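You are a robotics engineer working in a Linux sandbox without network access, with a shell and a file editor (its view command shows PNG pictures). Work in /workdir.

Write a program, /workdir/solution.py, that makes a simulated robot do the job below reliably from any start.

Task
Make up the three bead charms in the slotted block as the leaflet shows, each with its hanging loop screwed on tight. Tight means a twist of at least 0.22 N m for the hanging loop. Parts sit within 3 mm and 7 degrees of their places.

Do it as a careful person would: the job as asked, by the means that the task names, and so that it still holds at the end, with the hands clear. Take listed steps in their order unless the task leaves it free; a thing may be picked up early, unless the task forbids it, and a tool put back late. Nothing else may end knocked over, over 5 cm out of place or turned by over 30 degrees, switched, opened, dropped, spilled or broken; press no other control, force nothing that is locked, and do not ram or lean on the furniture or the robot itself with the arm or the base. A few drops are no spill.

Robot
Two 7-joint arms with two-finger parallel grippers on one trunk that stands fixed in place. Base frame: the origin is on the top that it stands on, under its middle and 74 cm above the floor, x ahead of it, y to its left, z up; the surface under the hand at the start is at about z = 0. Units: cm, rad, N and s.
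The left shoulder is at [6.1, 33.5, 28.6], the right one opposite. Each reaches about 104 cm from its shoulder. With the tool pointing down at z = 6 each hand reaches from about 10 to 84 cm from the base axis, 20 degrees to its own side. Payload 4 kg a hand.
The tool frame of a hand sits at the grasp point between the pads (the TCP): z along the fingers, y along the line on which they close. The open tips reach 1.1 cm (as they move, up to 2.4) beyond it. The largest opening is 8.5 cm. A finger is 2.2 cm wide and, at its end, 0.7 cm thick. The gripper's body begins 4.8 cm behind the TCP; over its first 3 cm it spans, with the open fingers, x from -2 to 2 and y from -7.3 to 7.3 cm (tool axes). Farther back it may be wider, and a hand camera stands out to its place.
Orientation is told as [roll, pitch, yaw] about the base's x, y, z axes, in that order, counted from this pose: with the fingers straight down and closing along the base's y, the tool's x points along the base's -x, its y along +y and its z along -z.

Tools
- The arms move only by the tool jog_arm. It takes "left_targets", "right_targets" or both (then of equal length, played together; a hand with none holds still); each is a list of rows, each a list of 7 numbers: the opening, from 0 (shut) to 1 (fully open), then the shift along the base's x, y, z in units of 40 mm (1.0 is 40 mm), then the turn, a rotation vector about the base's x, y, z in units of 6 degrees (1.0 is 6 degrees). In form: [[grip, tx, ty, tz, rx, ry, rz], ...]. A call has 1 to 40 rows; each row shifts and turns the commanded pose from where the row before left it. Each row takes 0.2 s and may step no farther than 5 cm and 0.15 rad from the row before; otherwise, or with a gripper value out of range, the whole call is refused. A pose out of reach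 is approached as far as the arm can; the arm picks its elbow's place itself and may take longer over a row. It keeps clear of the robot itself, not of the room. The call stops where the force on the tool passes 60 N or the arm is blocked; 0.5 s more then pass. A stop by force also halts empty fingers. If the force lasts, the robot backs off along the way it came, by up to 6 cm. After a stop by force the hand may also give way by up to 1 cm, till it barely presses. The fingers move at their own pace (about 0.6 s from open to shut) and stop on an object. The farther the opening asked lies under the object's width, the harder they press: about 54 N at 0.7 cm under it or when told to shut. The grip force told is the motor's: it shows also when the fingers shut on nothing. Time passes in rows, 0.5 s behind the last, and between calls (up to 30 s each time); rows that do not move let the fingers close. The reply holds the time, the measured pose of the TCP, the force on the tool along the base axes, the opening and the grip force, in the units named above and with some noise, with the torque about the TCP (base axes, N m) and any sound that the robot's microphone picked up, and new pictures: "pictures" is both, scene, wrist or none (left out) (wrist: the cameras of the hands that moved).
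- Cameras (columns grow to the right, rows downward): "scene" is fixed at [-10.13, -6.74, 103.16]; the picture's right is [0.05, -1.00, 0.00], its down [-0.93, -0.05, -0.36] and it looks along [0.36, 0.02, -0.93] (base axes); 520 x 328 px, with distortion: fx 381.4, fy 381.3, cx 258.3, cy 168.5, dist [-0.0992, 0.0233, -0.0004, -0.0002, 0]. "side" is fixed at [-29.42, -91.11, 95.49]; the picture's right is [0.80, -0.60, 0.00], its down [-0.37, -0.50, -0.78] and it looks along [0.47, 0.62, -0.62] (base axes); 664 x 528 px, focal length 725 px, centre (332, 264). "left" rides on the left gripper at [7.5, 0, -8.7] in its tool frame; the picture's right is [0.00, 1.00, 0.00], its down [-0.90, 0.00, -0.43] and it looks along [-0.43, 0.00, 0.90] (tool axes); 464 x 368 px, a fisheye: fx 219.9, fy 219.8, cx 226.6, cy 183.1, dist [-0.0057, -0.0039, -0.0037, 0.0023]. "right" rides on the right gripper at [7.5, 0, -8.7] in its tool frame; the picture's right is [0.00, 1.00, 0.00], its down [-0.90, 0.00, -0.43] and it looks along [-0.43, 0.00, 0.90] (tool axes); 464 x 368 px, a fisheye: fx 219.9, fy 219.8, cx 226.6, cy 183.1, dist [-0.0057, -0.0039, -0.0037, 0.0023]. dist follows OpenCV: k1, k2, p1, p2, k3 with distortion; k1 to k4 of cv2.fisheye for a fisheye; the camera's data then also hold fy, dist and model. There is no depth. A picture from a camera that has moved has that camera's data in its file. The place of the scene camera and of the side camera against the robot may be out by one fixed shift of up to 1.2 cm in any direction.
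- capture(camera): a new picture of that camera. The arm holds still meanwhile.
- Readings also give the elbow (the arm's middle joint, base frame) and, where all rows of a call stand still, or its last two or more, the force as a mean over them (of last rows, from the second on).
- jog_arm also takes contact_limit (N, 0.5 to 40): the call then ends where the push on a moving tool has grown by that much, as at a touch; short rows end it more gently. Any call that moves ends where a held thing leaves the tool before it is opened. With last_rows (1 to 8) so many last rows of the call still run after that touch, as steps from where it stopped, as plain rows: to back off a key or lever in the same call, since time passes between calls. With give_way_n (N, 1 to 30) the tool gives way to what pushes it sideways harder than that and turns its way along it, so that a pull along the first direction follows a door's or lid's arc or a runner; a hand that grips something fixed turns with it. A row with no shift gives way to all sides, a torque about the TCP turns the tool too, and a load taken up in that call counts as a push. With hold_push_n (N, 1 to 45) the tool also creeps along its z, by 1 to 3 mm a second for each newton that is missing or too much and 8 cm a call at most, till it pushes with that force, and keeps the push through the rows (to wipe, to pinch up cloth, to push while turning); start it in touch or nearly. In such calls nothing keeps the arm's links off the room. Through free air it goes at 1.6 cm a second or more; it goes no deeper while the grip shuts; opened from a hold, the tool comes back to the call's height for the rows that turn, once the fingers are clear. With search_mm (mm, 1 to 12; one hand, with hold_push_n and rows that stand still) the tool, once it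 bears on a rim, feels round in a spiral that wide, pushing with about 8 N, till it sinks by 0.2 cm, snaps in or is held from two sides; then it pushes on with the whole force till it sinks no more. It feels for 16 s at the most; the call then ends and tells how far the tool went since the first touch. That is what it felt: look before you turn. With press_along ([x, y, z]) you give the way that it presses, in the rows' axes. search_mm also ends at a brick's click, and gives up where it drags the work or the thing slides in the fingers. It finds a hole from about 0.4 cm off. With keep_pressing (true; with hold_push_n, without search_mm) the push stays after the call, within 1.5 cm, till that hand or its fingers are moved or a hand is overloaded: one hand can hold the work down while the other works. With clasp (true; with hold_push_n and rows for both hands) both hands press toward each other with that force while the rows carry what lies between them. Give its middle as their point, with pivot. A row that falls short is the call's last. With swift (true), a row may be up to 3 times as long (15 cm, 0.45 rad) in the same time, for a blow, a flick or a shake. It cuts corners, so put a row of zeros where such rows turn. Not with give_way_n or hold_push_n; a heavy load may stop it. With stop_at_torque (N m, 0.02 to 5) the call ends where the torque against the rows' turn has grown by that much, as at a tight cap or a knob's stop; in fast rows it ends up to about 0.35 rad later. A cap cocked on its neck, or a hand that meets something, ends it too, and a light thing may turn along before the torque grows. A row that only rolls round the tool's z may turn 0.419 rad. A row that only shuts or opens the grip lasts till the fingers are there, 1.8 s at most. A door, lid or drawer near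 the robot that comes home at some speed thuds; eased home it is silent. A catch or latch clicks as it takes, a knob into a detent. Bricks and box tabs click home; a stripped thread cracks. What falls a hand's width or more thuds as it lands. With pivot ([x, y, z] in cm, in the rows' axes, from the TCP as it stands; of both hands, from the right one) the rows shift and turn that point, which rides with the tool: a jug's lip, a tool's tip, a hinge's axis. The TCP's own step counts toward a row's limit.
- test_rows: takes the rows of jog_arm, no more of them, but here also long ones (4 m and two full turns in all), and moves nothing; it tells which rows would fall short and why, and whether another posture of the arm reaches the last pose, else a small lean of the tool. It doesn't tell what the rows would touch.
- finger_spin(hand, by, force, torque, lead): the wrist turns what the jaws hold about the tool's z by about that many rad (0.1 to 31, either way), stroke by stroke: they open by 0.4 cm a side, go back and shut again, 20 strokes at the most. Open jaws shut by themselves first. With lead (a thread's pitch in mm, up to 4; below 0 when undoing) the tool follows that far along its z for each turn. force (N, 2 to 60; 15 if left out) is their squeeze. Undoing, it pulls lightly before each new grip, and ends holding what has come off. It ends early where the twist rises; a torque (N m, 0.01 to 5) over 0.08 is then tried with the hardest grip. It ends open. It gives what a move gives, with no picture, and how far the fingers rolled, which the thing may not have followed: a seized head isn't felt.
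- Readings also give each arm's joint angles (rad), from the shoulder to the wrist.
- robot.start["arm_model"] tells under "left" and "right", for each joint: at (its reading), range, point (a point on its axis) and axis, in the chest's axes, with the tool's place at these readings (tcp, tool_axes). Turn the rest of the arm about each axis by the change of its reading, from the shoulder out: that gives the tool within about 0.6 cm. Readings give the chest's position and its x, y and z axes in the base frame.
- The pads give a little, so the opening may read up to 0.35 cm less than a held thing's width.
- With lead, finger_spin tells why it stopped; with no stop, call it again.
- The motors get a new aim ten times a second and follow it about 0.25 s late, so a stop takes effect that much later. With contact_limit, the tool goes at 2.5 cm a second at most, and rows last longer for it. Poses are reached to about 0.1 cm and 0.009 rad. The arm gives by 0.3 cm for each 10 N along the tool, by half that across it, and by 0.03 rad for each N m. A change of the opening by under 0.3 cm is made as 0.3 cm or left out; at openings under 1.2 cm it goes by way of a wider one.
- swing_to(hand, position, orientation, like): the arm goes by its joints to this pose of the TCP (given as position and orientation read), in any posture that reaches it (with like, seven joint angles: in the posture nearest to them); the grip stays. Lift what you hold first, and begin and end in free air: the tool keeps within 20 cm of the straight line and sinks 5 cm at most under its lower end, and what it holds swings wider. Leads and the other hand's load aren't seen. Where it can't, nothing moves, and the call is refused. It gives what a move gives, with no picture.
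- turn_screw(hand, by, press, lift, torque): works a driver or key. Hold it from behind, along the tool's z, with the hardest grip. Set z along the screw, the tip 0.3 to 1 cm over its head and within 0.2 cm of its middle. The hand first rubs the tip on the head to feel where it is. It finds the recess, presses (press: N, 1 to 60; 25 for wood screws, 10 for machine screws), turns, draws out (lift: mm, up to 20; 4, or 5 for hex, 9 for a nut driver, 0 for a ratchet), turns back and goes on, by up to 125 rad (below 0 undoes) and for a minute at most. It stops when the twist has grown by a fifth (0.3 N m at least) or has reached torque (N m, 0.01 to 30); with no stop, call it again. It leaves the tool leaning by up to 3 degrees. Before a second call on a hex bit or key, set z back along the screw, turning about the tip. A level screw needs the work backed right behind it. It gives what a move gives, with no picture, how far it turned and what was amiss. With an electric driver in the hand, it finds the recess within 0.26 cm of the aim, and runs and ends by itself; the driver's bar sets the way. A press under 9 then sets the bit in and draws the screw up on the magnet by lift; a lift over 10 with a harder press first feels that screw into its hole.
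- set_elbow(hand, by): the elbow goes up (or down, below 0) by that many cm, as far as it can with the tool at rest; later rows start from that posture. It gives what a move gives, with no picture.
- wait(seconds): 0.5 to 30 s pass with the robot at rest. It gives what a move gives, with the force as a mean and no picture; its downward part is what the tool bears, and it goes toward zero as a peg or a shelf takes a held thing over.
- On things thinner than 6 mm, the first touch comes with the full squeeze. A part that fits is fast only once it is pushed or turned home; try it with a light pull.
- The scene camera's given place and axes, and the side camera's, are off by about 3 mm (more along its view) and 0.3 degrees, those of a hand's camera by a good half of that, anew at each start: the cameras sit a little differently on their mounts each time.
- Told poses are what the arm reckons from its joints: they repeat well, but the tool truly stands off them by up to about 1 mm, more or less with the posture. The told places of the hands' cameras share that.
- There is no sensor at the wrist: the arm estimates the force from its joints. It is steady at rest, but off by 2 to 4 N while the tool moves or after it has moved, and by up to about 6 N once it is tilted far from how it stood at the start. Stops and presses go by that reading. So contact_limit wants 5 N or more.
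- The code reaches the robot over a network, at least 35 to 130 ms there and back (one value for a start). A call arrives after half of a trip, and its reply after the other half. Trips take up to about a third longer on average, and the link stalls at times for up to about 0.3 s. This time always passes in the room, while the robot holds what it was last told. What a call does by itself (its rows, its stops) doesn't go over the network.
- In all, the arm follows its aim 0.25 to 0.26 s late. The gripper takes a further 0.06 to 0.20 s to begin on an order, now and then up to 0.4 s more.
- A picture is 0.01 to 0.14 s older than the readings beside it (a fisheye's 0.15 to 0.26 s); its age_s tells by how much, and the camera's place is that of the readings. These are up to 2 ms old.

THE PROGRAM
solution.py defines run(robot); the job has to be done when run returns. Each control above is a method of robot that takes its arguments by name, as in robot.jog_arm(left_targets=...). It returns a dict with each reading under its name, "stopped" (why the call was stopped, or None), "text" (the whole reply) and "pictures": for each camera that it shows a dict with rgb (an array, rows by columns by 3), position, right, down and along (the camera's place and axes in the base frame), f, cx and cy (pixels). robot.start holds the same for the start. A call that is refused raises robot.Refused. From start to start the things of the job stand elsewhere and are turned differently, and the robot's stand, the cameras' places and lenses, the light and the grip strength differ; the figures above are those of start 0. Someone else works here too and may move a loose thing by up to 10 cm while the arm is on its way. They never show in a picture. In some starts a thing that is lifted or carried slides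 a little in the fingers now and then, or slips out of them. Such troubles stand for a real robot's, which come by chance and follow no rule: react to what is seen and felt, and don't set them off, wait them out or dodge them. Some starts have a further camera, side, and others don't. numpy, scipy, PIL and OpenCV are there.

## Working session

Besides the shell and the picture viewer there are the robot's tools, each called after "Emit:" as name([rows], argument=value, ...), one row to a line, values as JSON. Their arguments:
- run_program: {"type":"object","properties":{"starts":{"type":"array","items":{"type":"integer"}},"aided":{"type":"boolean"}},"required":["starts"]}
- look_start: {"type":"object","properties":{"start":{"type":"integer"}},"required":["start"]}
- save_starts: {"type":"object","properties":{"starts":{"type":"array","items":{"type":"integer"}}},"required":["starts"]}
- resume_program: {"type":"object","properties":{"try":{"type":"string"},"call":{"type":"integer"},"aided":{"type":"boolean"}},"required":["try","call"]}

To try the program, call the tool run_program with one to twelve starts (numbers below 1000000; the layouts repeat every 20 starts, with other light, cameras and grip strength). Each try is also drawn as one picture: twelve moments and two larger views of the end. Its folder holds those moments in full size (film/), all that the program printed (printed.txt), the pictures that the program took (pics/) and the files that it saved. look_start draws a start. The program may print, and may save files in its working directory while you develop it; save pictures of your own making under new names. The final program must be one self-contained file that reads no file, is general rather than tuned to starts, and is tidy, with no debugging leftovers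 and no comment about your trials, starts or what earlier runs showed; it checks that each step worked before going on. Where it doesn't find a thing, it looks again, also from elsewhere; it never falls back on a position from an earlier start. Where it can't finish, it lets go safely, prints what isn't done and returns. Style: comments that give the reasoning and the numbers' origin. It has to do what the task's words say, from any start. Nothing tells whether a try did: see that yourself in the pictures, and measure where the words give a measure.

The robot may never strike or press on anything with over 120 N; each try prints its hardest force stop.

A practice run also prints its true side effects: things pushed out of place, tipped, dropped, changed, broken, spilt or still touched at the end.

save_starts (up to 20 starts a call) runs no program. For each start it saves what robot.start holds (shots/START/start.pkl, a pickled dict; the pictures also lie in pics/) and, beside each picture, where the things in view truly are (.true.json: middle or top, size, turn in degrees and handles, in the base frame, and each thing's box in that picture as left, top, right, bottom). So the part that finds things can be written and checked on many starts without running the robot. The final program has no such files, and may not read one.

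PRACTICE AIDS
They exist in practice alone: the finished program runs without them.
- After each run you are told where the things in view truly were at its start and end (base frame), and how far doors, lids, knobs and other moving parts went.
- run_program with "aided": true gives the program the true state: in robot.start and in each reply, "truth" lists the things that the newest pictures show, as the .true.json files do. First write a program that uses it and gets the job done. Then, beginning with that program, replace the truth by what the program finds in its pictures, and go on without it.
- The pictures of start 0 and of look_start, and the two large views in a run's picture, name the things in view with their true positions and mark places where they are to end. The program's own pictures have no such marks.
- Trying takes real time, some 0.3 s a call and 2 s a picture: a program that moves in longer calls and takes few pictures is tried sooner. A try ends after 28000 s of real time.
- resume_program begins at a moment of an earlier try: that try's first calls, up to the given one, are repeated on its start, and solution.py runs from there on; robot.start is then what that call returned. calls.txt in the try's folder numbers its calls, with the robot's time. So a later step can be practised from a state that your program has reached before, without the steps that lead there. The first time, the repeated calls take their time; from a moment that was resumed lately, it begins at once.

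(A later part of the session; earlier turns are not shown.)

```bash
cd /workdir; cat runs/017_start4/log.txt | cut -c1-220 | head -100
```

```text
[4s v-1] swing l [35.01 33.01 27.02] [180.   0.   0.] [ -0.   0.   0. 113.   0.  66.   0.]
[10s v-1]    -> 0.04 [  9.   0.   9. 114.   0.  66.   0.]
[14s v-1] swing r [ 35.08 -33.07  26.98] [180.   0.   0.] [ -0.   1.   0. 113.   0.  66.   0.]
[23s v-1]    -> 0.06 [-21.   1. -20. 113.   0.  66.  -0.]
[24s v-1] swing l [33. 10. 27.] [180.   0.   0.] [ 40.   9.   0. 104.   0.  67. -40.]
[27s v-1]    -> 0.06 [ 38.   9.  -3. 104.   1.  67. -41.]
[28s v0] look l ['_run_code', 'find_block'] [33. 10. 27.] [-180.    0.    0.] [ 38   9  -3 104   0  67 -41]
[30s v0] swing l [23.22 13.65 17.5 ] [135. -12.   0.] [ 48.  13.   0. 121.   0.  58.  -3.]
[32s v0]    -> 0.03 [ 47.  13.  -1. 120.   0.  58.  -3.]
[34s v1] look l ['find_block', 'calibrate'] [23.2 13.7 15.7] [135. -12.   0.] [ 46  15  -1 122   0  55  -2]
[39s v2] look l ['find_block', 'calibrate'] [29.  12.   7.9] [15.  0. -0.] [ 21  27 -27 129  25  29  97]
[44s v3] look l ['find_block', 'calibrate'] [23.2 13.6  7.9] [135.  -0.   0.] [ 52  20   6 139  -6  22   3]
[48s v4] look l ['find_block', 'calibrate'] [24.7  7.8  7.9] [-105.    0.    0.] [ 84  28  42 130 -35  33 -90]
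[50s v4] swing l [30. 46. 22.] [180.   0.   0.] [-28.   2.   0. 122.   0.  56.  28.]
[57s v4]    -> 0.05 [-22.   2.   7. 122.   0.  56.  28.]
[59s v4] swing r [24.16  7.92 17.5 ] [-116.  -12.    0.] [66. 35.  0. 85.  0. 73. -2.]
[63s v4]    -> 0.06 [65. 34. -1. 85.  0. 72. -2.]
[65s v5] look r ['find_block', 'calibrate'] [24.2  7.8 15.8] [-116.  -12.    0.] [65 36 -1 86  0 70 -2]
[70s v6] look r ['find_block', 'calibrate'] [23.7 14.   7.9] [124.   0.  -0.] [  87   43   29   94  -25   50 -104]
[74s v7] look r ['find_block', 'calibrate'] [24.  8.  8.] [-116.    0.    0.] [ 63  36  -5 104   5  41  -6]
[79s v8] look r ['find_block', 'calibrate'] [29.1 11.3  8.1] [ 3. -0.  0.] [ 41  46 -36  92  33  52  94]
[80s v8] swing r [ 30. -46.  22.] [180.   0.   0.] [-28.   2.   0. 122.   0.  56.  28.]
[85s v8]    -> 0.06 [-25.   2.   4. 122.  -0.  56.  29.]
[86s v8] swing l [23.97 30.39 21.97] [-120.    0.    0.] [  8. -11.   0. 134.   0.  57. -68.]
[92s v8]    -> 0.07 [  8. -12.  -0. 134.  -0.  58. -68.]
[94s v9] look l ['view_down', 'view_from'] [23.9 30.4 16. ] [-120.    0.    0.] [  7  -4  -1 142   0  41 -68]
[95s v9] swing l [31.61 31.72 16.01] [27. 39. 35.] [ 11.  43.   0.  97.   0.  91. 142.]
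[107s v9]    -> 0.06 [  9.  43.  -3.  97.   8.  91. 149.]
[109s v10] look l ['stand_bar', 'pick_bar'] [31.6 31.6  7.7] [27. 40. 34.] [ 10  52  -3  98   9  81 148]
[109s v10] bar <[25.02 31.98  2.2 ] z[0.998, 0.069, 0.0] h3.9> 0.96
[121s v10] swing l [26.19 16.77 20.  ] [ 25. -45.   1.] [ 89.  15.   0. 136.   0.  52.  66.]
[128s v10]    -> 0.09 [112.  15.  28. 137.  43.  56.  38.]
[132s v11] look l ['_run_code', 'stand_bar'] [26.2 16.8 10.4] [ 26. -45.   0.] [111  36  30 143  51  33  21]
[132s v11]    HELD bar true-pred [ 0.    0.02 -0.07] tool [0.04 0.02 0.06] tilt 1 yaw -86.00 open 0.35
[139s v11] sunk [-0.    0.08  0.13]
[141s v12] look l ['_run_code', 'stand_bar'] [23.6 15.7 10.4] [ 26. -45.   0.] [113  36  25 141  46  37  21]
[143s v12] swing l [23.97 30.39 17.5 ] [-120.    0.    0.] [  8.  -6.   0. 140.   0.  46. -68.]
[148s v12]    -> 0.06 [  8.  -6.  -0. 140.   0.  46. -68.]
[150s v13] look l ['view_down', 'view_from'] [23.9 30.4 16.1] [-120.    0.    0.] [  8  -4   0 142   0  41 -68]
[152s v13] swing l [30.97 38.04 16.07] [13. 44. 14.] [ -3.  39.   0. 100.   0.  87. 150.]
[164s v13]    -> 0.05 [-14.  41. -16. 100.  13.  88. 163.]
[166s v14] look l ['stand_bar', 'pick_bar'] [31.  38.1  7.5] [13. 44. 14.] [-13  50 -16 101  16  77 160]
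[166s v14] bar <[24.67 37.88  2.2 ] z[0.999, 0.054, 0.0] h3.1> 0.96
[178s v14] swing l [26.35 10.85 20.  ] [ 10. -45.  -0.] [ 93.  15.   0. 136.   0.  41.  77.]
[186s v14]    -> 0.03 [103.  14.  13. 137.  54.  54.  37.]
[190s v15] look l ['_run_code', 'stand_bar'] [26.4 10.8 10.1] [ 10. -45.   0.] [104  35  16 142  71  38  10]
[190s v15]    HELD bar true-pred [ 0.01  0.12 -0.13] tool [0.07 0.12 0.11] tilt 0 yaw -90.00 open 0.35
[197s v15] sunk [-0.01 -0.03  0.09]
[200s v16] look l ['_run_code', 'stand_bar'] [23.5 10.4  9.9] [ 10. -45.  -1.] [108  35  12 141  66  41   9]
[201s v16] swing l [23.97 30.39 17.5 ] [-120.    0.    0.] [  8.  -6.   0. 140.   0.  46. -68.]
[207s v16]    -> 0.03 [  7.  -6.  -0. 140.  -0.  45. -67.]
[208s v17] look l ['view_down', 'view_from'] [23.9 30.4 16.1] [-120.    0.    0.] [  7  -4   0 142   0  42 -67]
[210s v17] swing l [30.43 44.11 16.08] [ 3. 45.  0.] [ -15.   39.    0.   98.    0.   87. -150.]
[215s v17]    -> 0.04 [  -7.   39.   12.   98.    4.   86. -165.]
[218s v18] look l ['stand_bar', 'pick_bar'] [30.4 44.1  7.3] [ 3. 45.  0.] [  -3   50   19  101   -2   75 -161]
[218s v18] bar <[24.29 43.71  2.2 ] z[0.998, 0.057, 0.0] h3.3> 0.95
[228s v18] swing l [26.62  4.47 20.  ] [ -0. -45.   0.] [ 93.  17.   0. 132.   0.  34.  88.]
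[243s v18]    -> 0.05 [132.  22.  51. 133.  49.  38.  56.]
[247s v19] look l ['_run_code', 'stand_bar'] [26.6  4.5  9.9] [ -0. -45.   1.] [129  45  51 138  55  14  38]
[247s v19]    HELD bar true-pred [-0.    0.01  0.01] tool [-0.    0.01 -0.01] tilt 1 yaw -90.00 open 0.35
[256s v19] sunk [0.01 0.03 0.06]
[259s v20] look l ['_run_code', 'stand_bar'] [23.8  4.6  9.7] [ -0. -45.  -0.] [106  36  10 137  73  41  13]
[260s v20] swing l [30. 46. 22.] [180.   0.   0.] [-28.   2.   0. 122.   0.  56.  28.]
[267s v20]    -> 0.03 [-13.   1.  16. 123.  -1.  56.  30.]
[268s v20] swing r [ 20.38 -19.3   22.1 ] [-135.    0.    0.] [ 44.  -9.   0. 132.   0.  57.   1.]
[272s v20]    -> 0.03 [ 40.  -9.  -3. 132.  -0.  57.   3.]
[274s v21] look r ['view_down', 'view_from'] [ 20.3 -19.3  15.3] [-135.    0.    0.] [ 40   0  -3 141   0  39   2]
[275s v21] swing r [ 25.78 -18.48  15.28] [150.   0.   0.] [ 36.   6.   0. 134.   0.  40. -66.]
[279s v21]    -> 0.06 [ 39.   6.   3. 134.  -0.  40. -66.]
[281s v22] look r ['view_down', 'view_from'] [ 25.8 -18.5   7.6] [150.   0.   0.] [ 36  20   0 141   1  19 -67]
[281s v22] hole dark 2.84 [ 32.12 -22.25   1.9 ] 0.73 [ 0.01 -0.07  0.5 ]
[281s v22] grasp [-165.    0.    0.] [10, 9, 8, 7, 5, 4, 3, 2, 1, 1, 2, 3, 4, 5, 7, 8, 9, 10]
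[283s v22] swing r [ 32.12 -22.25   7.63] [-165.    0.    0.] [ 22.  22.   0. 135.   0.  23.  -7.]
[286s v22]    -> 0.06 [ 22.  22.  -0. 135.   1.  23.  -8.]
[288s v23] look r ['thread_bead', 'pick_bead'] [ 32.1 -22.3   6.1] [-165.    0.    0.] [ 22  25   0 136   1  19  -8]
[288s v23] top [ 32.12 -22.26   1.95] 0.74 [-0.02 -0.03  0.  ]
[288s v23]    TRUE dark err [-0.08 -0.06  0.05] 0
[294s v23] jaws 1.59
[296s v23] swing r [27.65 17.44 17.5 ] [-135.    0.   -0.] [ 67.  38.   0.  76.   0.  65. -22.]
[299s v23]    -> 0.06 [ 66.  38.  -1.  76.   1.  65. -23.]
[301s v24] look r ['_run_code', 'thread_bead'] [27.6 17.4 16.5] [-135.    0.    0.] [ 66  39  -1  77   1  64 -22]
[301s v24] held hole [-0.07  0.04 -0.  ] 0.85 1.59
[301s v24] tip [ 0.07  0.06 11.  ] 0.81
[301s v24]    HELD dark true-pred [0.08 0.03 0.03] tool [ 0.08  0.04 -0.03] tilt 0 yaw -70.00 open 1.59
[311s v24] down 0.15
[314s v24] swing r [ 19.24 -12.6   17.5 ] [180.   0.   0.] [ 57.   3.   0. 132.   0.  45. -57.]
[318s v24]    -> 0.03 [ 59.   3.   3. 132.  -0.  45. -56.]
[320s v25] look r ['view_down', 'view_from'] [ 19.3 -12.6   7.7] [-180.   -0.    0.] [ 56  19  -1 141   1  20 -57]
[320s v25] hole dark 2.37 [ 26.68 -12.71   1.9 ] 0.61 [-0.06 -0.16  0.5 ]
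[320s v25] grasp [-135.    0.    0.] [11, 11, 10, 8, 7, 6, 5, 4, 2, 1, 0, 1, 2, 4, 5, 6, 7, 8, 10]
[321s v25] swing r [ 26.68 -12.71   7.7 ] [-135.    0.    0.] [ 44.  23.   0. 133.   0.  24.   1.]
[325s v25]    -> 0.06 [ 43.  23.  -1. 133.   1.  24.  -0.]
[326s v26] look r ['thread_bead', 'pick_bead'] [ 26.7 -12.8   6. ] [-135.   -0.    0.] [ 43  26  -1 134   1  20  -1]
[326s v26] top [ 26.66 -12.7    1.92] 0.80 [-0.03  0.02  0.  ]
[326s v26]    TRUE dark err [-0.04 -0.1   0.02] 0
[334s v26] jaws 1.59
[336s v26] swing r [27.61 10.89 17.5 ] [-135.   -0.    0.] [ 64.  31.   0.  89.   0.  60. -19.]
[338s v26]    -> 0.11 [ 63.  32.  -1.  89.   1.  59. -19.]
[340s v27] look r ['_run_code', 'thread_bead'] [27.7 10.8 16.6] [-135.   -0.   -0.] [ 62  32  -1  90   0  58 -19]
[340s v27] held hole [-0.1   0.03  0.  ] 0.86 1.59
```

```bash
cd /workdir && ls && wc -l src/*.py && cat src/00_head.py src/10_view.py
```

```text
__pycache__
base.py
c1.py
cal013.pkl
dev.py
e1.py
e2.py
e3.py
e4.py
e5.py
e6.py
e7.py
e8.py
kin.py
lib.py
mk.sh
pics
runs
shots
solution.py
src
start0
t1.py
t10.py
t2.py
t3.py
t4.py
t5.py
t6.py
t7.py
t8.py
t9.py
v
  102 src/00_head.py
  110 src/10_view.py
   74 src/20_block.py
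  154 src/30_brass.py
   60 src/40_beads.py
  136 src/50_arm.py
  392 src/60_job.py
   46 src/90_dev.py
 1074 total
"""Makes up three bead charms in the slotted block and screws their hanging loops on.

Lengths are in cm and angles in degrees unless a name says otherwise. Everything is found
with the two hand cameras. The left hand does the bars and the loops, the right hand the beads.
"""
from collections import namedtuple

import cv2
import numpy as np
from scipy.optimize import least_squares, linear_sum_assignment
from scipy.spatial.transform import Rotation

X, Y, Z = np.eye(3)

# ---------------------------------------------------------------- the kit, as measured

# The block's frame lies on the table under the middle slot, with x away from the labels.
SLOT_Y = (6.5, 0.0, -6.5)           # slots 1, 2 and 3
SLOT_SIZE, BLOCK_TOP, SLOT_FLOOR = (0.55, 2.3), 2.6, 0.8
LABEL_SIZE, LABEL_X, LABEL_Z = (1.6, 2.0), -3.8, 0.87
TRAY_FLOOR = 0.5

# A bar's frame lies in the end of its paddle, with z along the rod and y across the paddle.
BAR_LENGTH, COLLAR_TOP, ROD_RADIUS = 11.0, 3.0, 0.175
RAIL_Z = 2.2                        # height of a bar's axis on the tray's rails
ROD_TIP = SLOT_FLOOR + BAR_LENGTH

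# A bead's or loop's frame lies in the middle of its underside, with z along its hole.
Bead = namedtuple('Bead', 'width height hole')
BIG, DARK, SPACER = Bead(2.7, 2.5, 0.7), Bead(1.6, 1.4, 0.55), Bead(2.2, 0.9, 0.55)
# For each big bead: its range of hues, the saturation that sets it off from the bluish mat or the
# orange wood, and the least share of its outline that has this colour (the rest is flecks and eyelet).
COLOURS = {'orange': (10, 35, 0.66, 0.35), 'yellow': (39, 65, 0.58, 0.45), 'teal': (150, 198, 0.30, 0.13),
           'blue': (203, 245, 0.33, 0.11), 'purple': (255, 305, 0.28, 0.16), 'pink': (315, 358, 0.24, 0.20)}
BEADS = {'dark': DARK, 'spacer': SPACER, **{colour: BIG for colour in COLOURS}}
BARREL_RADIUS, BARREL_HEIGHT, RING_MIDDLE, RING_THICKNESS = 0.7, 1.2, 1.85, 0.39

# The leaflet's steps 2 to 5, each for slots 1, 2 and 3.
LAYERS = (('dark', 'dark', 'dark'), ('pink', 'yellow', 'teal'),
          ('spacer', 'spacer', 'spacer'), ('blue', 'purple', 'orange'))


class Trouble(Exception):
    """A step that did not work and cannot be put right."""


# ---------------------------------------------------------------- geometry

Pose = namedtuple('Pose', 'at axes')    # a place, and the frame's axes as columns


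def turn(axis, degrees):
    return Rotation.from_rotvec(np.radians(degrees) * np.asarray(axis, float)).as_matrix()


def tool_axes(yaw, pitch=0.0, roll=0.0):
    """With a pitch below 0 the fingers point away from the camera's side."""
    return turn(Z, yaw) @ turn(Y, pitch) @ turn(X, roll) @ np.diag([-1.0, 1.0, -1.0])


def tool_angles(axes):
    return Rotation.from_matrix(axes @ np.diag([-1.0, 1.0, -1.0])).as_euler('ZYX', degrees=True)


def chain(outer, inner):
    return Pose(outer.at + outer.axes @ inner.at, outer.axes @ inner.axes)


def inverse(pose):
    return Pose(-pose.axes.T @ pose.at, pose.axes.T)


def points_of(pose, points):
    return pose.at + np.asarray(points, float) @ pose.axes.T


def heading(vector):
    return np.degrees(np.arctan2(vector[1], vector[0]))


def wrap(degrees, period=360.0):
    return (degrees + period / 2) % period - period / 2


def angle_between(a, b):
    return np.degrees(np.arctan2(np.linalg.norm(np.cross(a, b)), np.dot(a, b)))


def apart(a, b):
    """The level distance between two places."""
    return np.hypot(a[0] - b[0], a[1] - b[1])


def box(xs, ys, zs):
    return np.array([(x, y, z) for x in xs for y in ys for z in zs], float)


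def finger_reach(opening):
    """How far the finger tips stand out beyond the TCP: 2.4 when shut, 1.1 when fully open."""
    return 2.4 - 1.3 * (opening / 8.5) ** 2.4


# ---------------------------------------------------------------- pictures

class View:
    """A hand camera's picture, with the hand's pose and the camera's mount on the hand."""

    def __init__(self, picture, hand, opening, mount, white):
        self.raw = picture['rgb']
        self.rgb = self.raw.astype(np.float32) * np.float32(white)
        self.focal = np.array([picture['f'], picture['fy']])
        self.centre = np.array([picture['cx'], picture['cy']])
        self.dist = picture['dist']
        self.hand, self.opening = hand, opening
        self.camera = chain(hand, mount)
        self.clear = self.unhidden()

    def project(self, points, camera=None):
        camera = camera or self.camera
        local = (np.asarray(points, float) - camera.at) @ camera.axes
        radius = np.maximum(np.hypot(local[..., 0], local[..., 1]), 1e-9)
        angle = np.arctan2(radius, local[..., 2])
        bent = angle * np.polyval([*self.dist[::-1], 1.0], np.minimum(angle, 1.2) ** 2)
        return local[..., :2] * (bent / radius)[..., None] * self.focal + self.centre

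    def unhidden(self):
        """1 where the picture shows the room, 0 on the gripper and outside the lens's circle."""
        rows, columns = np.indices(self.raw.shape[:2])
        clear = ((np.hypot(columns - self.centre[0], rows - self.centre[1]) < 224) & (rows < 330)).astype(np.uint8)
        half, tip = self.opening / 2, finger_reach(self.opening)
        parts = [np.vstack([box((-2, 2.2), (-3.2, 3.2), (-4.6,)), box((-3.5, 3.5), (-3.8, 3.8), (-7.5,))])]
        for side in (-1, 1):
            pad = box((-1.15, 1.15), (half - 0.05, half + 0.75), (tip - 4.2, tip))
            finger = box((-0.9, 0.9), (half + 0.5, half + 1.5), (tip - 4.2, tip - 1.6))
            links = np.vstack([box((-1.6, 1.6), (half, half + 2.4), (tip - 4.2,)),
                               box((-1.6, 1.6), (1.0, 7.3), (-7.0,)),
                               box((-1.6, 1.6), (5.0 + half / 2,), (-4.9,))])
            parts += [part * (1, side, 1) for part in (pad, finger, links)]
        for part in parts:
            outline = cv2.convexHull(self.project(points_of(self.hand, part)).astype(np.float32))
            cv2.fillConvexPoly(clear, np.round(outline).astype(np.int32), 0)
        return clear.astype(np.float32)

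    def sample(self, image, points):
        pixels = self.project(points).astype(np.float32)
        return cv2.remap(image, pixels[..., 0], pixels[..., 1], cv2.INTER_LINEAR)

    def grey(self):
        return self.rgb.mean(2)

    def brass(self):
        """How much each pixel looks like brass: about 1 on it, 0.35 on wood and 0 on grey."""
        _, green, blue = cv2.split(cv2.GaussianBlur(self.rgb, (0, 0), 0.6))
        glint = self.raw[..., :2].min(2) > 235      # burnt out, so without a colour of its own
        return np.where(glint, 1.0, 1.7 * (green - blue) / (green + blue + 12)).astype(np.float32)


def sheet(pose, half_x, half_y, per_cm):
    """A grid of points on the x-y plane of a pose, to see a picture as from straight above it."""
    xs, ys = (np.arange(-round(half * per_cm), round(half * per_cm) + 1) / per_cm for half in (half_x, half_y))
    return pose.at + xs[:, None, None] * pose.axes[:, 0] + ys[None, :, None] * pose.axes[:, 1]


def level(x, y, z, yaw=0.0):
    return Pose(np.array([x, y, z], float), turn(Z, yaw))


def edge_kernel(outside, band):
    """Inside less outside along an outline; `outside` is each cell's signed distance from it."""
    kernel = -outside * np.exp(-0.5 * (outside / band) ** 2)
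    return np.where(kernel > 0, kernel / kernel.clip(0).sum(), kernel / (-kernel).clip(0).sum()).astype(np.float32)


def from_rectangle(size):
    return lambda cells: np.max(np.abs(cells[..., :2]) - np.array(size) / 2, axis=-1)


def from_circle(width):
    return lambda cells: np.hypot(cells[..., 0], cells[..., 1]) - width / 2


def centre_on(view, image, guess, outline, half, play, band=0.08):
    """Shifts an outline in the plane of `guess` to where the image is brightest inside it against
    outside. Returns that place and the contrast there, which is 0 if the place is not in sight."""
    per_cm, half = 25, np.asarray(half) + 3 * band
    kernel = edge_kernel(outline(sheet(level(0, 0, 0), *half, per_cm)), band)
    cells = sheet(guess, *(half + play), per_cm)
    score = cv2.matchTemplate(view.sample(image, cells), kernel, cv2.TM_CCORR)
    hidden = cv2.matchTemplate(1 - view.sample(view.clear, cells), np.abs(kernel), cv2.TM_CCORR)
    i, j = np.unravel_index(np.where(hidden < 0.02, score, -np.inf).argmax(), score.shape)
    if not (0 < i < score.shape[0] - 1 and 0 < j < score.shape[1] - 1):
        return guess.at, 0.0
    shift = np.array([i + vertex(*score[i - 1:i + 2, j]), j + vertex(*score[i, j - 1:j + 2])])
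    shift = (shift - (np.array(score.shape) - 1) / 2) / per_cm
    return guess.at + guess.axes[:, :2] @ shift, float(score[i, j])


def vertex(before, at, after):
    """Where the parabola through three even samples has its top, from the middle one."""
    return float(np.clip(0.5 * (before - after) / min(before - 2 * at + after, -1e-9), -0.5, 0.5))


def peaks(score, least, spacing):
    """The cells of a map's separate tops, the highest first."""
    score, found = score.copy(), []
    while score.max() > least and len(found) < 40:
        i, j = np.unravel_index(score.argmax(), score.shape)
        found.append((i, j))
        cv2.circle(score, (int(j), int(i)), int(spacing), float(least), -1)
    return found
```

```bash
cd /workdir && cat src/50_arm.py src/60_job.py
```

```text
# ---------------------------------------------------------------- the arms

class Arm:
    """One arm with its hand and camera."""
    WRIST = 31.0                # from the wrist's joints to the TCP
    SPAN = (25.6, 68.0)         # from the shoulder to the wrist, between a folded and a straight elbow

    def __init__(self, robot, side):
        self.robot, self.side = robot, side
        self.sign = 1 if side == 'left' else -1
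        self.shoulder = np.array([6.0, 33.0 * self.sign, 28.6])
        self.take(robot.start)
        self.asked = min(self.opening, 8.5)
        picture = robot.start['pictures'][side]
        axes = Rotation.from_matrix(np.array([picture[k] for k in ('right', 'down', 'along')]).T).as_matrix()
        self.mount = chain(inverse(self.pose), Pose(np.array(picture['position']), axes))
        self.white = np.ones(3)
        self.block = None       # as this arm measures it: each arm errs in its own way

    def take(self, reply):
        roll, pitch, yaw = np.degrees(reply[self.side + '_orientation'])
        self.pose = Pose(np.array(reply[self.side + '_position']), tool_axes(yaw, pitch, roll))
        self.opening = reply[self.side + '_opening']
        self.joints = np.degrees(reply[self.side + '_joint angles'])
        self.force = np.array(reply[self.side + '_ft_force'])
        self.torque = np.array(reply[self.side + '_ft_torque'])
        return reply

    def wrist(self, pose):
        return pose.at - self.WRIST * pose.axes[:, 2] - self.shoulder

    def reaches(self, *poses):
        return all(self.SPAN[0] <= np.linalg.norm(self.wrist(pose)) <= self.SPAN[1] for pose in poses)

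    def easy_yaw(self, pose):
        """The yaw at which the last joint is in the middle of its range: camera away from the shoulder."""
        return 180 + heading(self.wrist(pose))

    def rows_through(self, poses, step):
        """Rows along straight lines from here through the poses, of `step` cm and 8 degrees at most."""
        rows, last = [], self.pose
        for pose in poses:
            shift = pose.at - last.at
            rotation = Rotation.from_matrix(pose.axes @ last.axes.T).as_rotvec(degrees=True)
            count = int(max(1, np.ceil(np.linalg.norm(shift) / step), np.ceil(np.linalg.norm(rotation) / 8)))
            rows += [[*(shift / 4 / count), *(rotation / 6 / count)]] * count
            last = pose
        return rows

    def send(self, rows, **options):
        """Plays rows of shifts and turns. Returns whether all of them were played."""
        for first in range(0, len(rows), 40):
            targets = [[float(self.asked / 8.5), *map(float, row)] for row in rows[first:first + 40]]
            reply = self.take(self.robot.jog_arm(**{self.side + '_targets': targets}, pictures='none', **options))
            if reply['stopped'] or 'out of reach' in reply['text']:
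                return False
        return True

    def off(self, pose):
        """How far the hand is from a pose, with a degree counting as 0.1 cm."""
        angle = Rotation.from_matrix(pose.axes @ self.pose.axes.T).magnitude()
        return max(np.linalg.norm(pose.at - self.pose.at), np.degrees(angle) / 10)

    def go(self, *poses, step=3.0):
        """Moves through free air."""
        for _ in range(3):
            self.send(self.rows_through(poses, step))
            if self.off(poses[-1]) < 0.6:
                return
            poses = poses[int(np.argmin([np.linalg.norm(pose.at - self.pose.at) for pose in poses])):]
        raise Trouble(f'the {self.side} arm cannot get to {poses[-1].at.round(1)}')

    def settle(self, pose):
        """Takes out the 0.1 cm by which a move falls short."""
        for _ in range(3):
            if self.off(pose) < 0.03:
                break
            self.send(self.rows_through([pose], 1.0))

    def feel(self, pose, limit=8.0, step=0.25):
        """Moves slowly to a pose. Returns False if something was met on the way."""
        for _ in range(2):      # the force is only estimated, so one stop may be a false one
            self.send(self.rows_through([pose], step), contact_limit=limit)
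            if np.linalg.norm(pose.at - self.pose.at) < 0.15:
                return True
            limit *= 0.7
        return False

    def jaws(self, opening):
        """Opens or shuts the jaws, and returns the opening at which they stand."""
        self.asked = min(opening, 8.5)
        self.send([[0] * 6])
        return self.opening

    def look(self):
        self.send([[0] * 6] * 2)        # a picture is up to 0.26 s old, so the hand has to have been at rest
        return View(self.capture(), self.pose, self.opening, self.mount, self.white)

    def capture(self):
        return self.robot.capture(camera=self.side)['pictures'][self.side]

    def swing(self, pose):
        """Crosses free air by the joints, and arrives with the elbow up. Along straight lines the
        elbow would drift, and in time wind the shoulder up to its end."""
        wrist = self.wrist(pose)
        upper, fore, span = 42.1, 31.4, np.linalg.norm(wrist)
        bend = np.degrees(np.arccos(np.clip((span ** 2 - upper ** 2 - fore ** 2) / (2 * upper * fore), -1, 1)))
        lean = angle_between(Z, wrist) - heading((upper + fore * np.cos(np.radians(bend)), fore * np.sin(np.radians(bend))))
        outward = turn(Z, heading(wrist)) @ X
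        droop = heading((pose.axes[2, 2], pose.axes[:, 2] @ outward)) % 360 - lean - bend
        twist = np.clip(wrap(self.easy_yaw(pose) - tool_angles(pose.axes)[0]), -150, 150)
        like = (-self.sign * heading(wrist), lean, 0, bend, 0, droop, self.sign * twist)
        note('swing', self.side[0], pose.at, tool_angles(pose.axes).round(), np.round(like))
        self.take(self.robot.swing_to(hand=self.side, position=pose.at.tolist(), like=np.radians(like).tolist(),
                                      orientation=np.radians(tool_angles(pose.axes)[::-1]).tolist()))
        note('   ->', self.off(pose), self.joints.round())


def shifted(pose, by):
    return Pose(pose.at + by, pose.axes)


def at_height(pose, z):
    return shifted(pose, Z * max(0.0, z - pose.at[2]))


def hand_boxes(opening):
    """The hand as boxes in the tool's frame: fingers, inner and outer links, camera, body."""
    half = opening / 2
    return np.array([((-1.2, -half - 1.5, -2.0), (1.2, half + 1.5, finger_reach(opening))),
                     ((-2.0, -half - 3.3, -4.8), (2.0, half + 3.3, -2.0)),
                     ((-2.0, -7.3, -7.8), (2.0, 7.3, -4.2)),
                     ((2.0, -2.8, -12.0), (10.0, 2.8, -6.8)),
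                     ((-4.5, -4.5, -35.0), (4.5, 4.5, -7.8))])


# ---------------------------------------------------------------- the job

class Job:
    TRAVEL = 17.5       # TCP height at which the finger tips pass over finished charms

    def __init__(self, robot):
        self.robot = robot
        self.left, self.right = Arm(robot, 'left'), Arm(robot, 'right')
        self.stacks = [None] * 3        # for each slot with a bar in it, the height up to which it is filled
        self.beads_seen = []
        self.brass_seen = []

    # ---- getting about

    def is_free(self, pose, opening, beside=None):
        """Whether the hand at this pose keeps off the table, the leaflet, the wall and the standing bars."""
        boxes = hand_boxes(opening)
        corners = np.array([points_of(pose, box(*limits.T)) for limits in boxes])
        if corners[1:, :, 2].min() < 3.3:        # over the trays' rims, the block and the big beads
            return False
        block = self.left.block
        if block is None:
            return True
        x, y, z = (corners.reshape(-1, 3) - block.at).T
        # The leaflet leans back by 30 degrees from a foot 11 cm or more behind the block; the wall is 37 behind.
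        if x.max() > 34.5 or ((x > 10.5 + 0.57 * z) & (y < 5) & (z < 29)).any():
            return False
        rods = [(0, SLOT_Y[slot], z) for slot in range(3) if self.stacks[slot] and slot != beside
                for z in np.arange(3, 13.6, 0.75)]
        if not rods:
            return True
        local = points_of(inverse(pose), points_of(block, rods))[:, None]
        gaps = np.linalg.norm(np.maximum(np.maximum(boxes[:, 0] - local, local - boxes[:, 1]), 0), axis=-1)
        return gaps.min() > (1.6 if max(self.stacks, key=lambda z: z or 0) > 6 else 0.8)

    def travel(self, arm, pose, height=TRAVEL):
        """Goes to a pose over everything, or straight there if the way does not come near the block."""
        ends = np.array([arm.pose.at, pose.at])
        sides = ends[:, 1] - (self.left.block.at[1] if self.left.block else 0)
        if self.left.block and (sides.min() > 18 or sides.max() < -18):
            height = max(ends[:, 2].max(), 7.0)
        arm.go(at_height(arm.pose, height))
        arm.swing(at_height(pose, height))
        arm.go(pose)

    def park(self, arm):
        self.travel(arm, Pose(np.array([30.0, 46.0 * arm.sign, 22.0]), tool_axes(180)))

    def view_from(self, arm, point, offset, yaw=None):
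        """Looks at a point with the camera at `offset` from it, in the easiest pose that shows it well."""
        eye, sight = point + offset, -offset / np.linalg.norm(offset)
        options = []
        for trial in range(0, 360, 15):
            for pitch in range(-50, 51, 10):
                axes = tool_axes(trial, pitch)
                pose = Pose(eye - axes @ arm.mount.at, axes)
                right, down, along = sight @ axes @ arm.mount.axes
                above, aside = np.degrees(np.arctan2(-down, along)), np.degrees(np.arcsin(right))
                if 0 <= above <= 31 and abs(aside) < 25:       # clear of the fingers and of the picture's edge
                    strain = wrap(trial - arm.easy_yaw(pose))
                    cost = abs(pitch) + 0.5 * abs(aside) + 0.15 * abs(wrap(trial - yaw) if yaw is not None else strain)
                    options.append((cost + 100 * (abs(strain) > 140), pose))
        for _, pose in sorted(options, key=lambda option: option[0]):
            if arm.reaches(pose) and pose.at[2] > 6 and self.is_free(pose, max(arm.asked, 1.0)):
                self.travel(arm, pose)
                return arm.look()
        return None

    def view_down(self, arm, point, height):
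        """Looks straight down at a point, from higher up if the arm cannot get that near."""
        for extra in (0, 3, 6, 10):
            view = self.view_from(arm, point, Z * (height + extra))
            if view:
                return view
        return None

    # ---- the block

    def make_ready(self):
        """Both hands draw back from the leaflet and the wall before they turn."""
        for arm in (self.right, self.left):
            back = Pose(np.array([35.0, arm.pose.at[1], 27.0]), arm.pose.axes)
            arm.go(back)
        for arm in sorted((self.left, self.right), key=lambda arm: -arm.sign * arm.pose.at[1]):
            arm.go(Pose(np.array([35.0, 33.0 * arm.sign, 27.0]), arm.pose.axes))
            arm.swing(Pose(arm.pose.at, tool_axes(180)))

    def find_block(self):
        for x, y in ((33, 10), (30, -5), (30, 25)):
            self.travel(self.left, Pose(np.array([x, y, 27.0]), tool_axes(180)))
            for guess in spot_block(self.left.look())[:2]:
                if self.calibrate(self.left, guess):
                    self.park(self.left)
                    if not self.calibrate(self.right, self.left.block):
                        raise Trouble('the right camera does not see the block')
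                    return
        raise Trouble('the slotted block was not found')

    def calibrate(self, arm, block):
        """Measures the block from four sides, which also tells how the camera sits on the hand."""
        sightings, easy = [], arm.easy_yaw(Pose(block.at, tool_axes(0)))
        for turned, pitch, z in ((0, -12, 15), (-120, 0, 8), (0, 0, 8), (120, 0, 8)):
            axes = tool_axes(easy + turned, pitch)
            pose = Pose(points_of(block, (-2, 0, z)) - 3.5 * axes[:, 0], axes)
            while not arm.reaches(pose):
                pose = shifted(pose, Z)
            arm.go(pose) if sightings else self.travel(arm, pose)
            view = arm.look()
            pixels = measure_marks(view, block, 0.8 if sightings else 1.3)
            if not sightings:
                if len(pixels) < 4:
                    return False
                block = adjust([(view, pixels)], block, arm.mount, True)[0]
                arm.white = white_of(view, block)
            sightings.append((view, pixels))
        block, mount, misfit = adjust(sightings, block, arm.mount, False)
        if misfit > 1.2:
            return False
        arm.block, arm.mount = block, mount
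        return True

    def seat(self, arm, slot):
        """The pose of a bar that stands in a slot."""
        return chain(arm.block, level(0, SLOT_Y[slot], SLOT_FLOOR))

    # ---- bars

    def bar_grasp(self, slot):
        """The hand's pose in a bar's frame. The hand is 45 degrees off the rod, so that it leans as
        much one way over the lying bar as the other way over the standing one. For a slot near the
        shoulder it is also swung round the rod, which takes the wrist away from the shoulder."""
        for swing in range(0, 41, 2):
            # The lower finger must clear the tray's floor, so a swung hand holds the rod nearer its tips.
            room = RAIL_Z - TRAY_FLOOR - 0.3 - 1.5 * np.sin(np.radians(swing))
            depth = finger_reach(0) + 1.1 - room / np.cos(np.radians(swing)) / np.sqrt(0.5)
            axes = tool_axes(swing, -45)
            grasp = Pose(5.0 * Z - depth * axes[:, 2], axes)
            if self.left.reaches(chain(self.seat(self.left, slot), grasp)):
                return grasp
        raise Trouble(f'slot {slot + 1} is out of reach')

    def find_bar(self):
        arm = self.left
        for x, y in ((0, 26), (0, 38), (-10, 20), (-10, 0), (0, 50)):
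            view = self.view_down(arm, points_of(arm.block, (x, y, 0)), 25)
            bars = [fit_shape([view], BAR_SHAPE, bar, (0, 0, 4), (0, 0.5, 0.5, 5, 0, 0))
                    for bar in spot_brass(view, RAIL_Z)[0]] if view else []
            bars = [bar for bar, quality in bars if quality > 0.6]
            if bars:
                return min(bars, key=lambda bar: bar.at[1])
        raise Trouble('no loose bar was found')

    def pick_bar(self, grasp):
        """Returns the bar's pose in the hand, or None if the hand did not get it."""
        arm = self.left
        bar = self.find_bar()
        arm.asked = 1.6
        self.travel(arm, shifted(chain(bar, grasp), 4 * Z))
        bar, quality = fit_shape([arm.look()], BAR_SHAPE, bar, (0, 0, 4), (0, 0.5, 0.5, 5, 0, 0))
        note('bar', bar, quality)
        if quality < 0.7:
            return None
        pose = chain(bar, grasp)
        arm.go(shifted(pose, 1.8 * Z))
        arm.settle(shifted(pose, 1.8 * Z))
        if arm.feel(pose):
            arm.settle(pose)
            if 0.2 < arm.jaws(0) < 0.55:
                held = chain(inverse(arm.pose), bar)
                arm.go(shifted(pose, 5 * Z), step=1.5)
                return held
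        arm.jaws(1.6)
        arm.go(shifted(pose, 5 * Z))
        return None

    def watch(self, arm, slot, z, headings):
        """Brings the idle hand to where its camera sees a slot from the side."""
        point = points_of(arm.block, (0, SLOT_Y[slot], z))
        for distance in (20, 24, 28):
            for bearing in headings:
                offset = distance * (turn(Z, bearing) @ turn(Y, -35) @ X)
                if self.view_from(arm, point, offset):
                    return
        raise Trouble(f'slot {slot + 1} cannot be seen from the side')

    def stand_bar(self, slot):
        arm, grasp, seat = self.left, self.bar_grasp(slot), self.seat(self.left, slot)
        for _ in range(5):
            held = self.pick_bar(grasp)
            if held is None:
                continue
            over = shifted(seat, (BLOCK_TOP - SLOT_FLOOR + 1.2) * Z)
            self.travel(arm, chain(over, inverse(held)), 20)
            arm.settle(chain(over, inverse(held)))
            view = arm.look()
            held = dev_held(self, arm, 'bar', held, view, slot)
            if arm.opening < 0.2:
                raise Trouble('bar lost')
            arm.settle(chain(shifted(seat, (BLOCK_TOP - SLOT_FLOOR + 0.3) * Z), inverse(held)))
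            arm.feel(chain(shifted(seat, 0.05 * Z), inverse(held)), step=0.12)
            note('sunk', chain(arm.pose, held).at - seat.at)
            if (chain(arm.pose, held).at - seat.at)[2] > 0.6:
                arm.send([[0] * 6] * 5, hold_push_n=8, search_mm=3, press_along=[0, 0, -1])
                note('searched', chain(arm.pose, held).at - seat.at)
            arm.jaws(2.0)
            arm.go(shifted(arm.pose, -4 * arm.pose.axes[:, 2]))
            self.stacks[slot] = SLOT_FLOOR + COLLAR_TOP
            view = arm.look()
            return
        raise Trouble(f'no bar could be stood in slot {slot + 1}')

    # ---- beads

    def is_loose_place(self, at):
        """Whether a place is one where a loose part can be: not on the leaflet, nor a label or a charm."""
        x, y, _ = points_of(inverse(self.right.block), at)
        return x < 10.5 and at[0] > 8 and not (abs(x) < 5.5 and abs(y) < 10.5)

    def note_beads(self, view, middle, half):
        self.beads_seen = [bead for bead in self.beads_seen if np.abs(bead.at - middle)[:2].max() > half - 1.5]
        for bead in spot_beads(view, middle, half):
            if self.is_loose_place(bead.at) and all(apart(bead.at, other.at) > 1.5 for other in self.beads_seen):
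                self.beads_seen.append(bead)

    def bead_candidates(self, name):
        """Places to try for a bead: where it was last seen, then what wider looks bring up."""
        arm, tried = self.right, []
        stations = [None] + [(x, y) for y in (-25, -40, -12, -54) for x in (-2, -12)]
        for station in stations:
            if station:
                middle = points_of(arm.block, (*station, 0))
                view = self.view_down(arm, middle, 24)
                if view:
                    self.note_beads(view, middle, 14)
            for bead in sorted(self.beads_seen, key=lambda bead: -bead.strength):
                if bead.name == name and all(apart(bead.at, place) > 1.5 for place in tried):
                    tried.append(bead.at)
                    yield bead.at

    def find_bead(self, name):
        """Returns a close view from above and the middle of the bead's top in it."""
        arm, bead = self.right, BEADS[name]
        for place in self.bead_candidates(name):
            view = self.view_down(arm, place, 15)
            if view is None:
                continue
            self.note_beads(view, place, 6)
            for sighting in self.beads_seen:
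                if sighting.name == name and apart(sighting.at, place) < 2.5:
                    top, contrast = find_hole(view, level(*sighting.at[:2], TRAY_FLOOR + bead.height), bead, 0.9)
                    note('hole', name, sighting.strength, top, contrast, top - sighting.at)
                    if contrast > 0.3:
                        return view, top
        raise Trouble(f'the {name} bead was not found')

    def roughness(self, view, foot, yaw, opening):
        """How uneven the ground looks where the open fingers would come down on both sides of a part."""
        shade = cv2.GaussianBlur(np.log(view.rgb + 12), (0, 0), 1.0)
        shade = shade - 0.7 * shade.mean(2, keepdims=True)      # shadows count for less than colours
        patches = [view.sample(shade, sheet(chain(level(*foot[:2], 1.5, yaw), level(0, side * (opening / 2 + 0.6), 0)),
                                            1.4, 0.7, 8)).reshape(-1, 3) for side in (-1, 1)]
        pixels = np.vstack(patches)
        return float(np.percentile(np.linalg.norm(pixels - np.median(pixels, axis=0), axis=1), 92))

    def upright_grasps(self, arm, foot, yaws, opening, low):
        """Poses that hold an upright part with the lowest finger corner `low` over its foot, the
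        least tilted first for each yaw. A tilt about the closing line moves the wrist off the shoulder."""
        for yaw in yaws:
            for pitch in sorted(range(-33, 34, 3), key=abs):
                axes, sine = tool_axes(yaw, pitch), abs(np.sin(np.radians(pitch)))
                # The pads' middle line meets the part's axis about 0.8 cm from their ends.
                pad = foot + Z * (low + 1.1 * sine + 0.8 * np.sqrt(1 - sine ** 2))
                pose = Pose(pad - (finger_reach(opening - 0.8) - 0.8) * axes[:, 2], axes)
                if arm.reaches(pose) and self.is_free(pose, opening):
                    yield yaw, pitch, pose
                    break

    def pick_bead(self, name):
        arm, bead = self.right, BEADS[name]
        above, top = self.find_bead(name)
        opening, low = bead.width + 0.9, max(0.25, bead.height / 2 - 0.8)
        foot = top - bead.height * Z
        options = [(abs(pitch) + 0.08 * abs(wrap(yaw - arm.easy_yaw(pose)))
                    + 300 * max(0.0, self.roughness(above, foot, yaw, opening) - 0.15), pose)
                   for yaw, pitch, pose in self.upright_grasps(arm, foot, range(0, 360, 15), opening, low)
                   if abs(wrap(yaw - arm.easy_yaw(pose))) < 140]
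        if not options:
            raise Trouble(f'the {name} bead is out of reach')
        pose = min(options, key=lambda option: option[0])[1]
        note('grasp', tool_angles(pose.axes), [round(o[0]) for o in options])
        arm.asked = opening
        self.travel(arm, shifted(pose, (bead.height + 1.5) * Z))
        near = arm.look()
        again, contrast = find_hole(near, level(*top), bead, 0.7)
        if contrast < 0.3:
            note('gone', contrast)
            return None
        found = crossing([(above.camera.at, top), (near.camera.at, again)])
        note('top', found, contrast, again - top)
        dev_truth(near, name, found)
        floor = min((0.0, TRAY_FLOOR), key=lambda z: abs(z + bead.height - found[2]))
        pose = shifted(pose, np.r_[found[:2], floor] - foot)
        arm.go(shifted(pose, (bead.height + 0.3) * Z))
        arm.settle(shifted(pose, (bead.height + 0.3) * Z))
        held = None
        if arm.feel(pose, step=0.4):
            arm.settle(pose)
            if abs(arm.jaws(0) - bead.width) < 0.25:
                held = chain(inverse(arm.pose), level(*found[:2], floor))
                held = Pose(held.at * (1, 0, 1), held.axes)       # the jaws have centred it
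        note('jaws', arm.opening)
        if held is None:
            arm.jaws(opening)
        arm.go(shifted(pose, 3.5 * Z), step=1.5)
        self.beads_seen = [other for other in self.beads_seen if apart(other.at, found) > 1.5]
        return held

    def over_rod(self, arm, slot, held, low, yaws):
        """The turn about the rod at which the hand can take a held part down it to height `low`."""
        seat = self.seat(arm, slot)
        for yaw in yaws:
            axes = turn(Z, yaw - tool_angles(held.axes.T)[0])
            poses = [chain(Pose(np.r_[seat.at[:2], z], axes), inverse(held)) for z in (low, ROD_TIP, ROD_TIP + 1.5)]
            if arm.reaches(*poses) and all(self.is_free(pose, 3.5, slot) for pose in poses):
                return axes
        raise Trouble(f'the hand cannot work over slot {slot + 1}')

    def thread_bead(self, slot, name):
        arm, bead = self.right, BEADS[name]
        for _ in range(5):
            held = self.pick_bead(name)
            if held is None:
                continue
            seat, low = self.seat(arm, slot), self.stacks[slot] + 0.3
            axes = self.over_rod(arm, slot, held, low, (225, 235, 215, 245, 205, 135, 125, 145, 305, 315))

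            def hand(at, z):
                return chain(Pose(np.r_[at[:2], z], axes), inverse(held))

            self.travel(arm, hand(seat.at, ROD_TIP + 2))
            view = arm.look()
            placed = chain(arm.pose, held)
            top = chain(placed, level(0, 0, bead.height))
            hole, contrast = find_hole(view, top, bead, 0.6)
            note('held hole', (hole - top.at) @ arm.pose.axes, contrast, arm.opening)
            rod, quality = fit_shape([view], rod_shape(BAR_LENGTH - 1.5, BAR_LENGTH), seat, (0, 0, 0), (0, 0, 0, 0.3, 2, 0))
            tip = points_of(rod, (0, 0, BAR_LENGTH))
            note('tip', tip - seat.at, quality)
            held = dev_held(self, arm, name, held, view, slot)
            if arm.opening < 1:
                raise Trouble('bead lost')
            for offset in ((0, 0), (0.2, 0), (-0.2, 0), (0, 0.2), (0, -0.2)):
                aim = tip[:2] + offset
                arm.go(hand(aim, ROD_TIP + 0.4))
                arm.settle(hand(aim, ROD_TIP + 0.4))
                if arm.feel(hand(aim, ROD_TIP - 0.8), limit=6, step=0.12):
                    break
                note('rim', offset, chain(arm.pose, held).at[2])
            else:
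                raise Trouble('not threaded')
            arm.feel(hand(seat.at, low), limit=12, step=0.5)
            note('down', chain(arm.pose, held).at[2] - low)
            arm.jaws(bead.width + 0.9)
            arm.go(hand(seat.at, ROD_TIP + 2))
            self.stacks[slot] += bead.height
            return
        raise Trouble(f'the {name} bead could not be put on bar {slot + 1}')

    def run(self):
        self.make_ready()
        self.find_block()
        self.park(self.right)
        for slot in range(3):
            self.stand_bar(slot)
        self.park(self.left)
        for layer in LAYERS:
            for slot, name in enumerate(layer):
                self.thread_bead(slot, name)
        self.park(self.right)


def crossing(lines):
    """The point nearest to lines that are each given by two points."""
    across = [np.eye(3) - np.outer(b - a, b - a) / np.dot(b - a, b - a) for a, b in lines]
    return np.linalg.solve(sum(across), sum(m @ a for m, (a, _) in zip(across, lines)))


def run(robot):
    try:
        Job(robot).run()
    except Trouble as trouble:
        print('Not done:', trouble)
```

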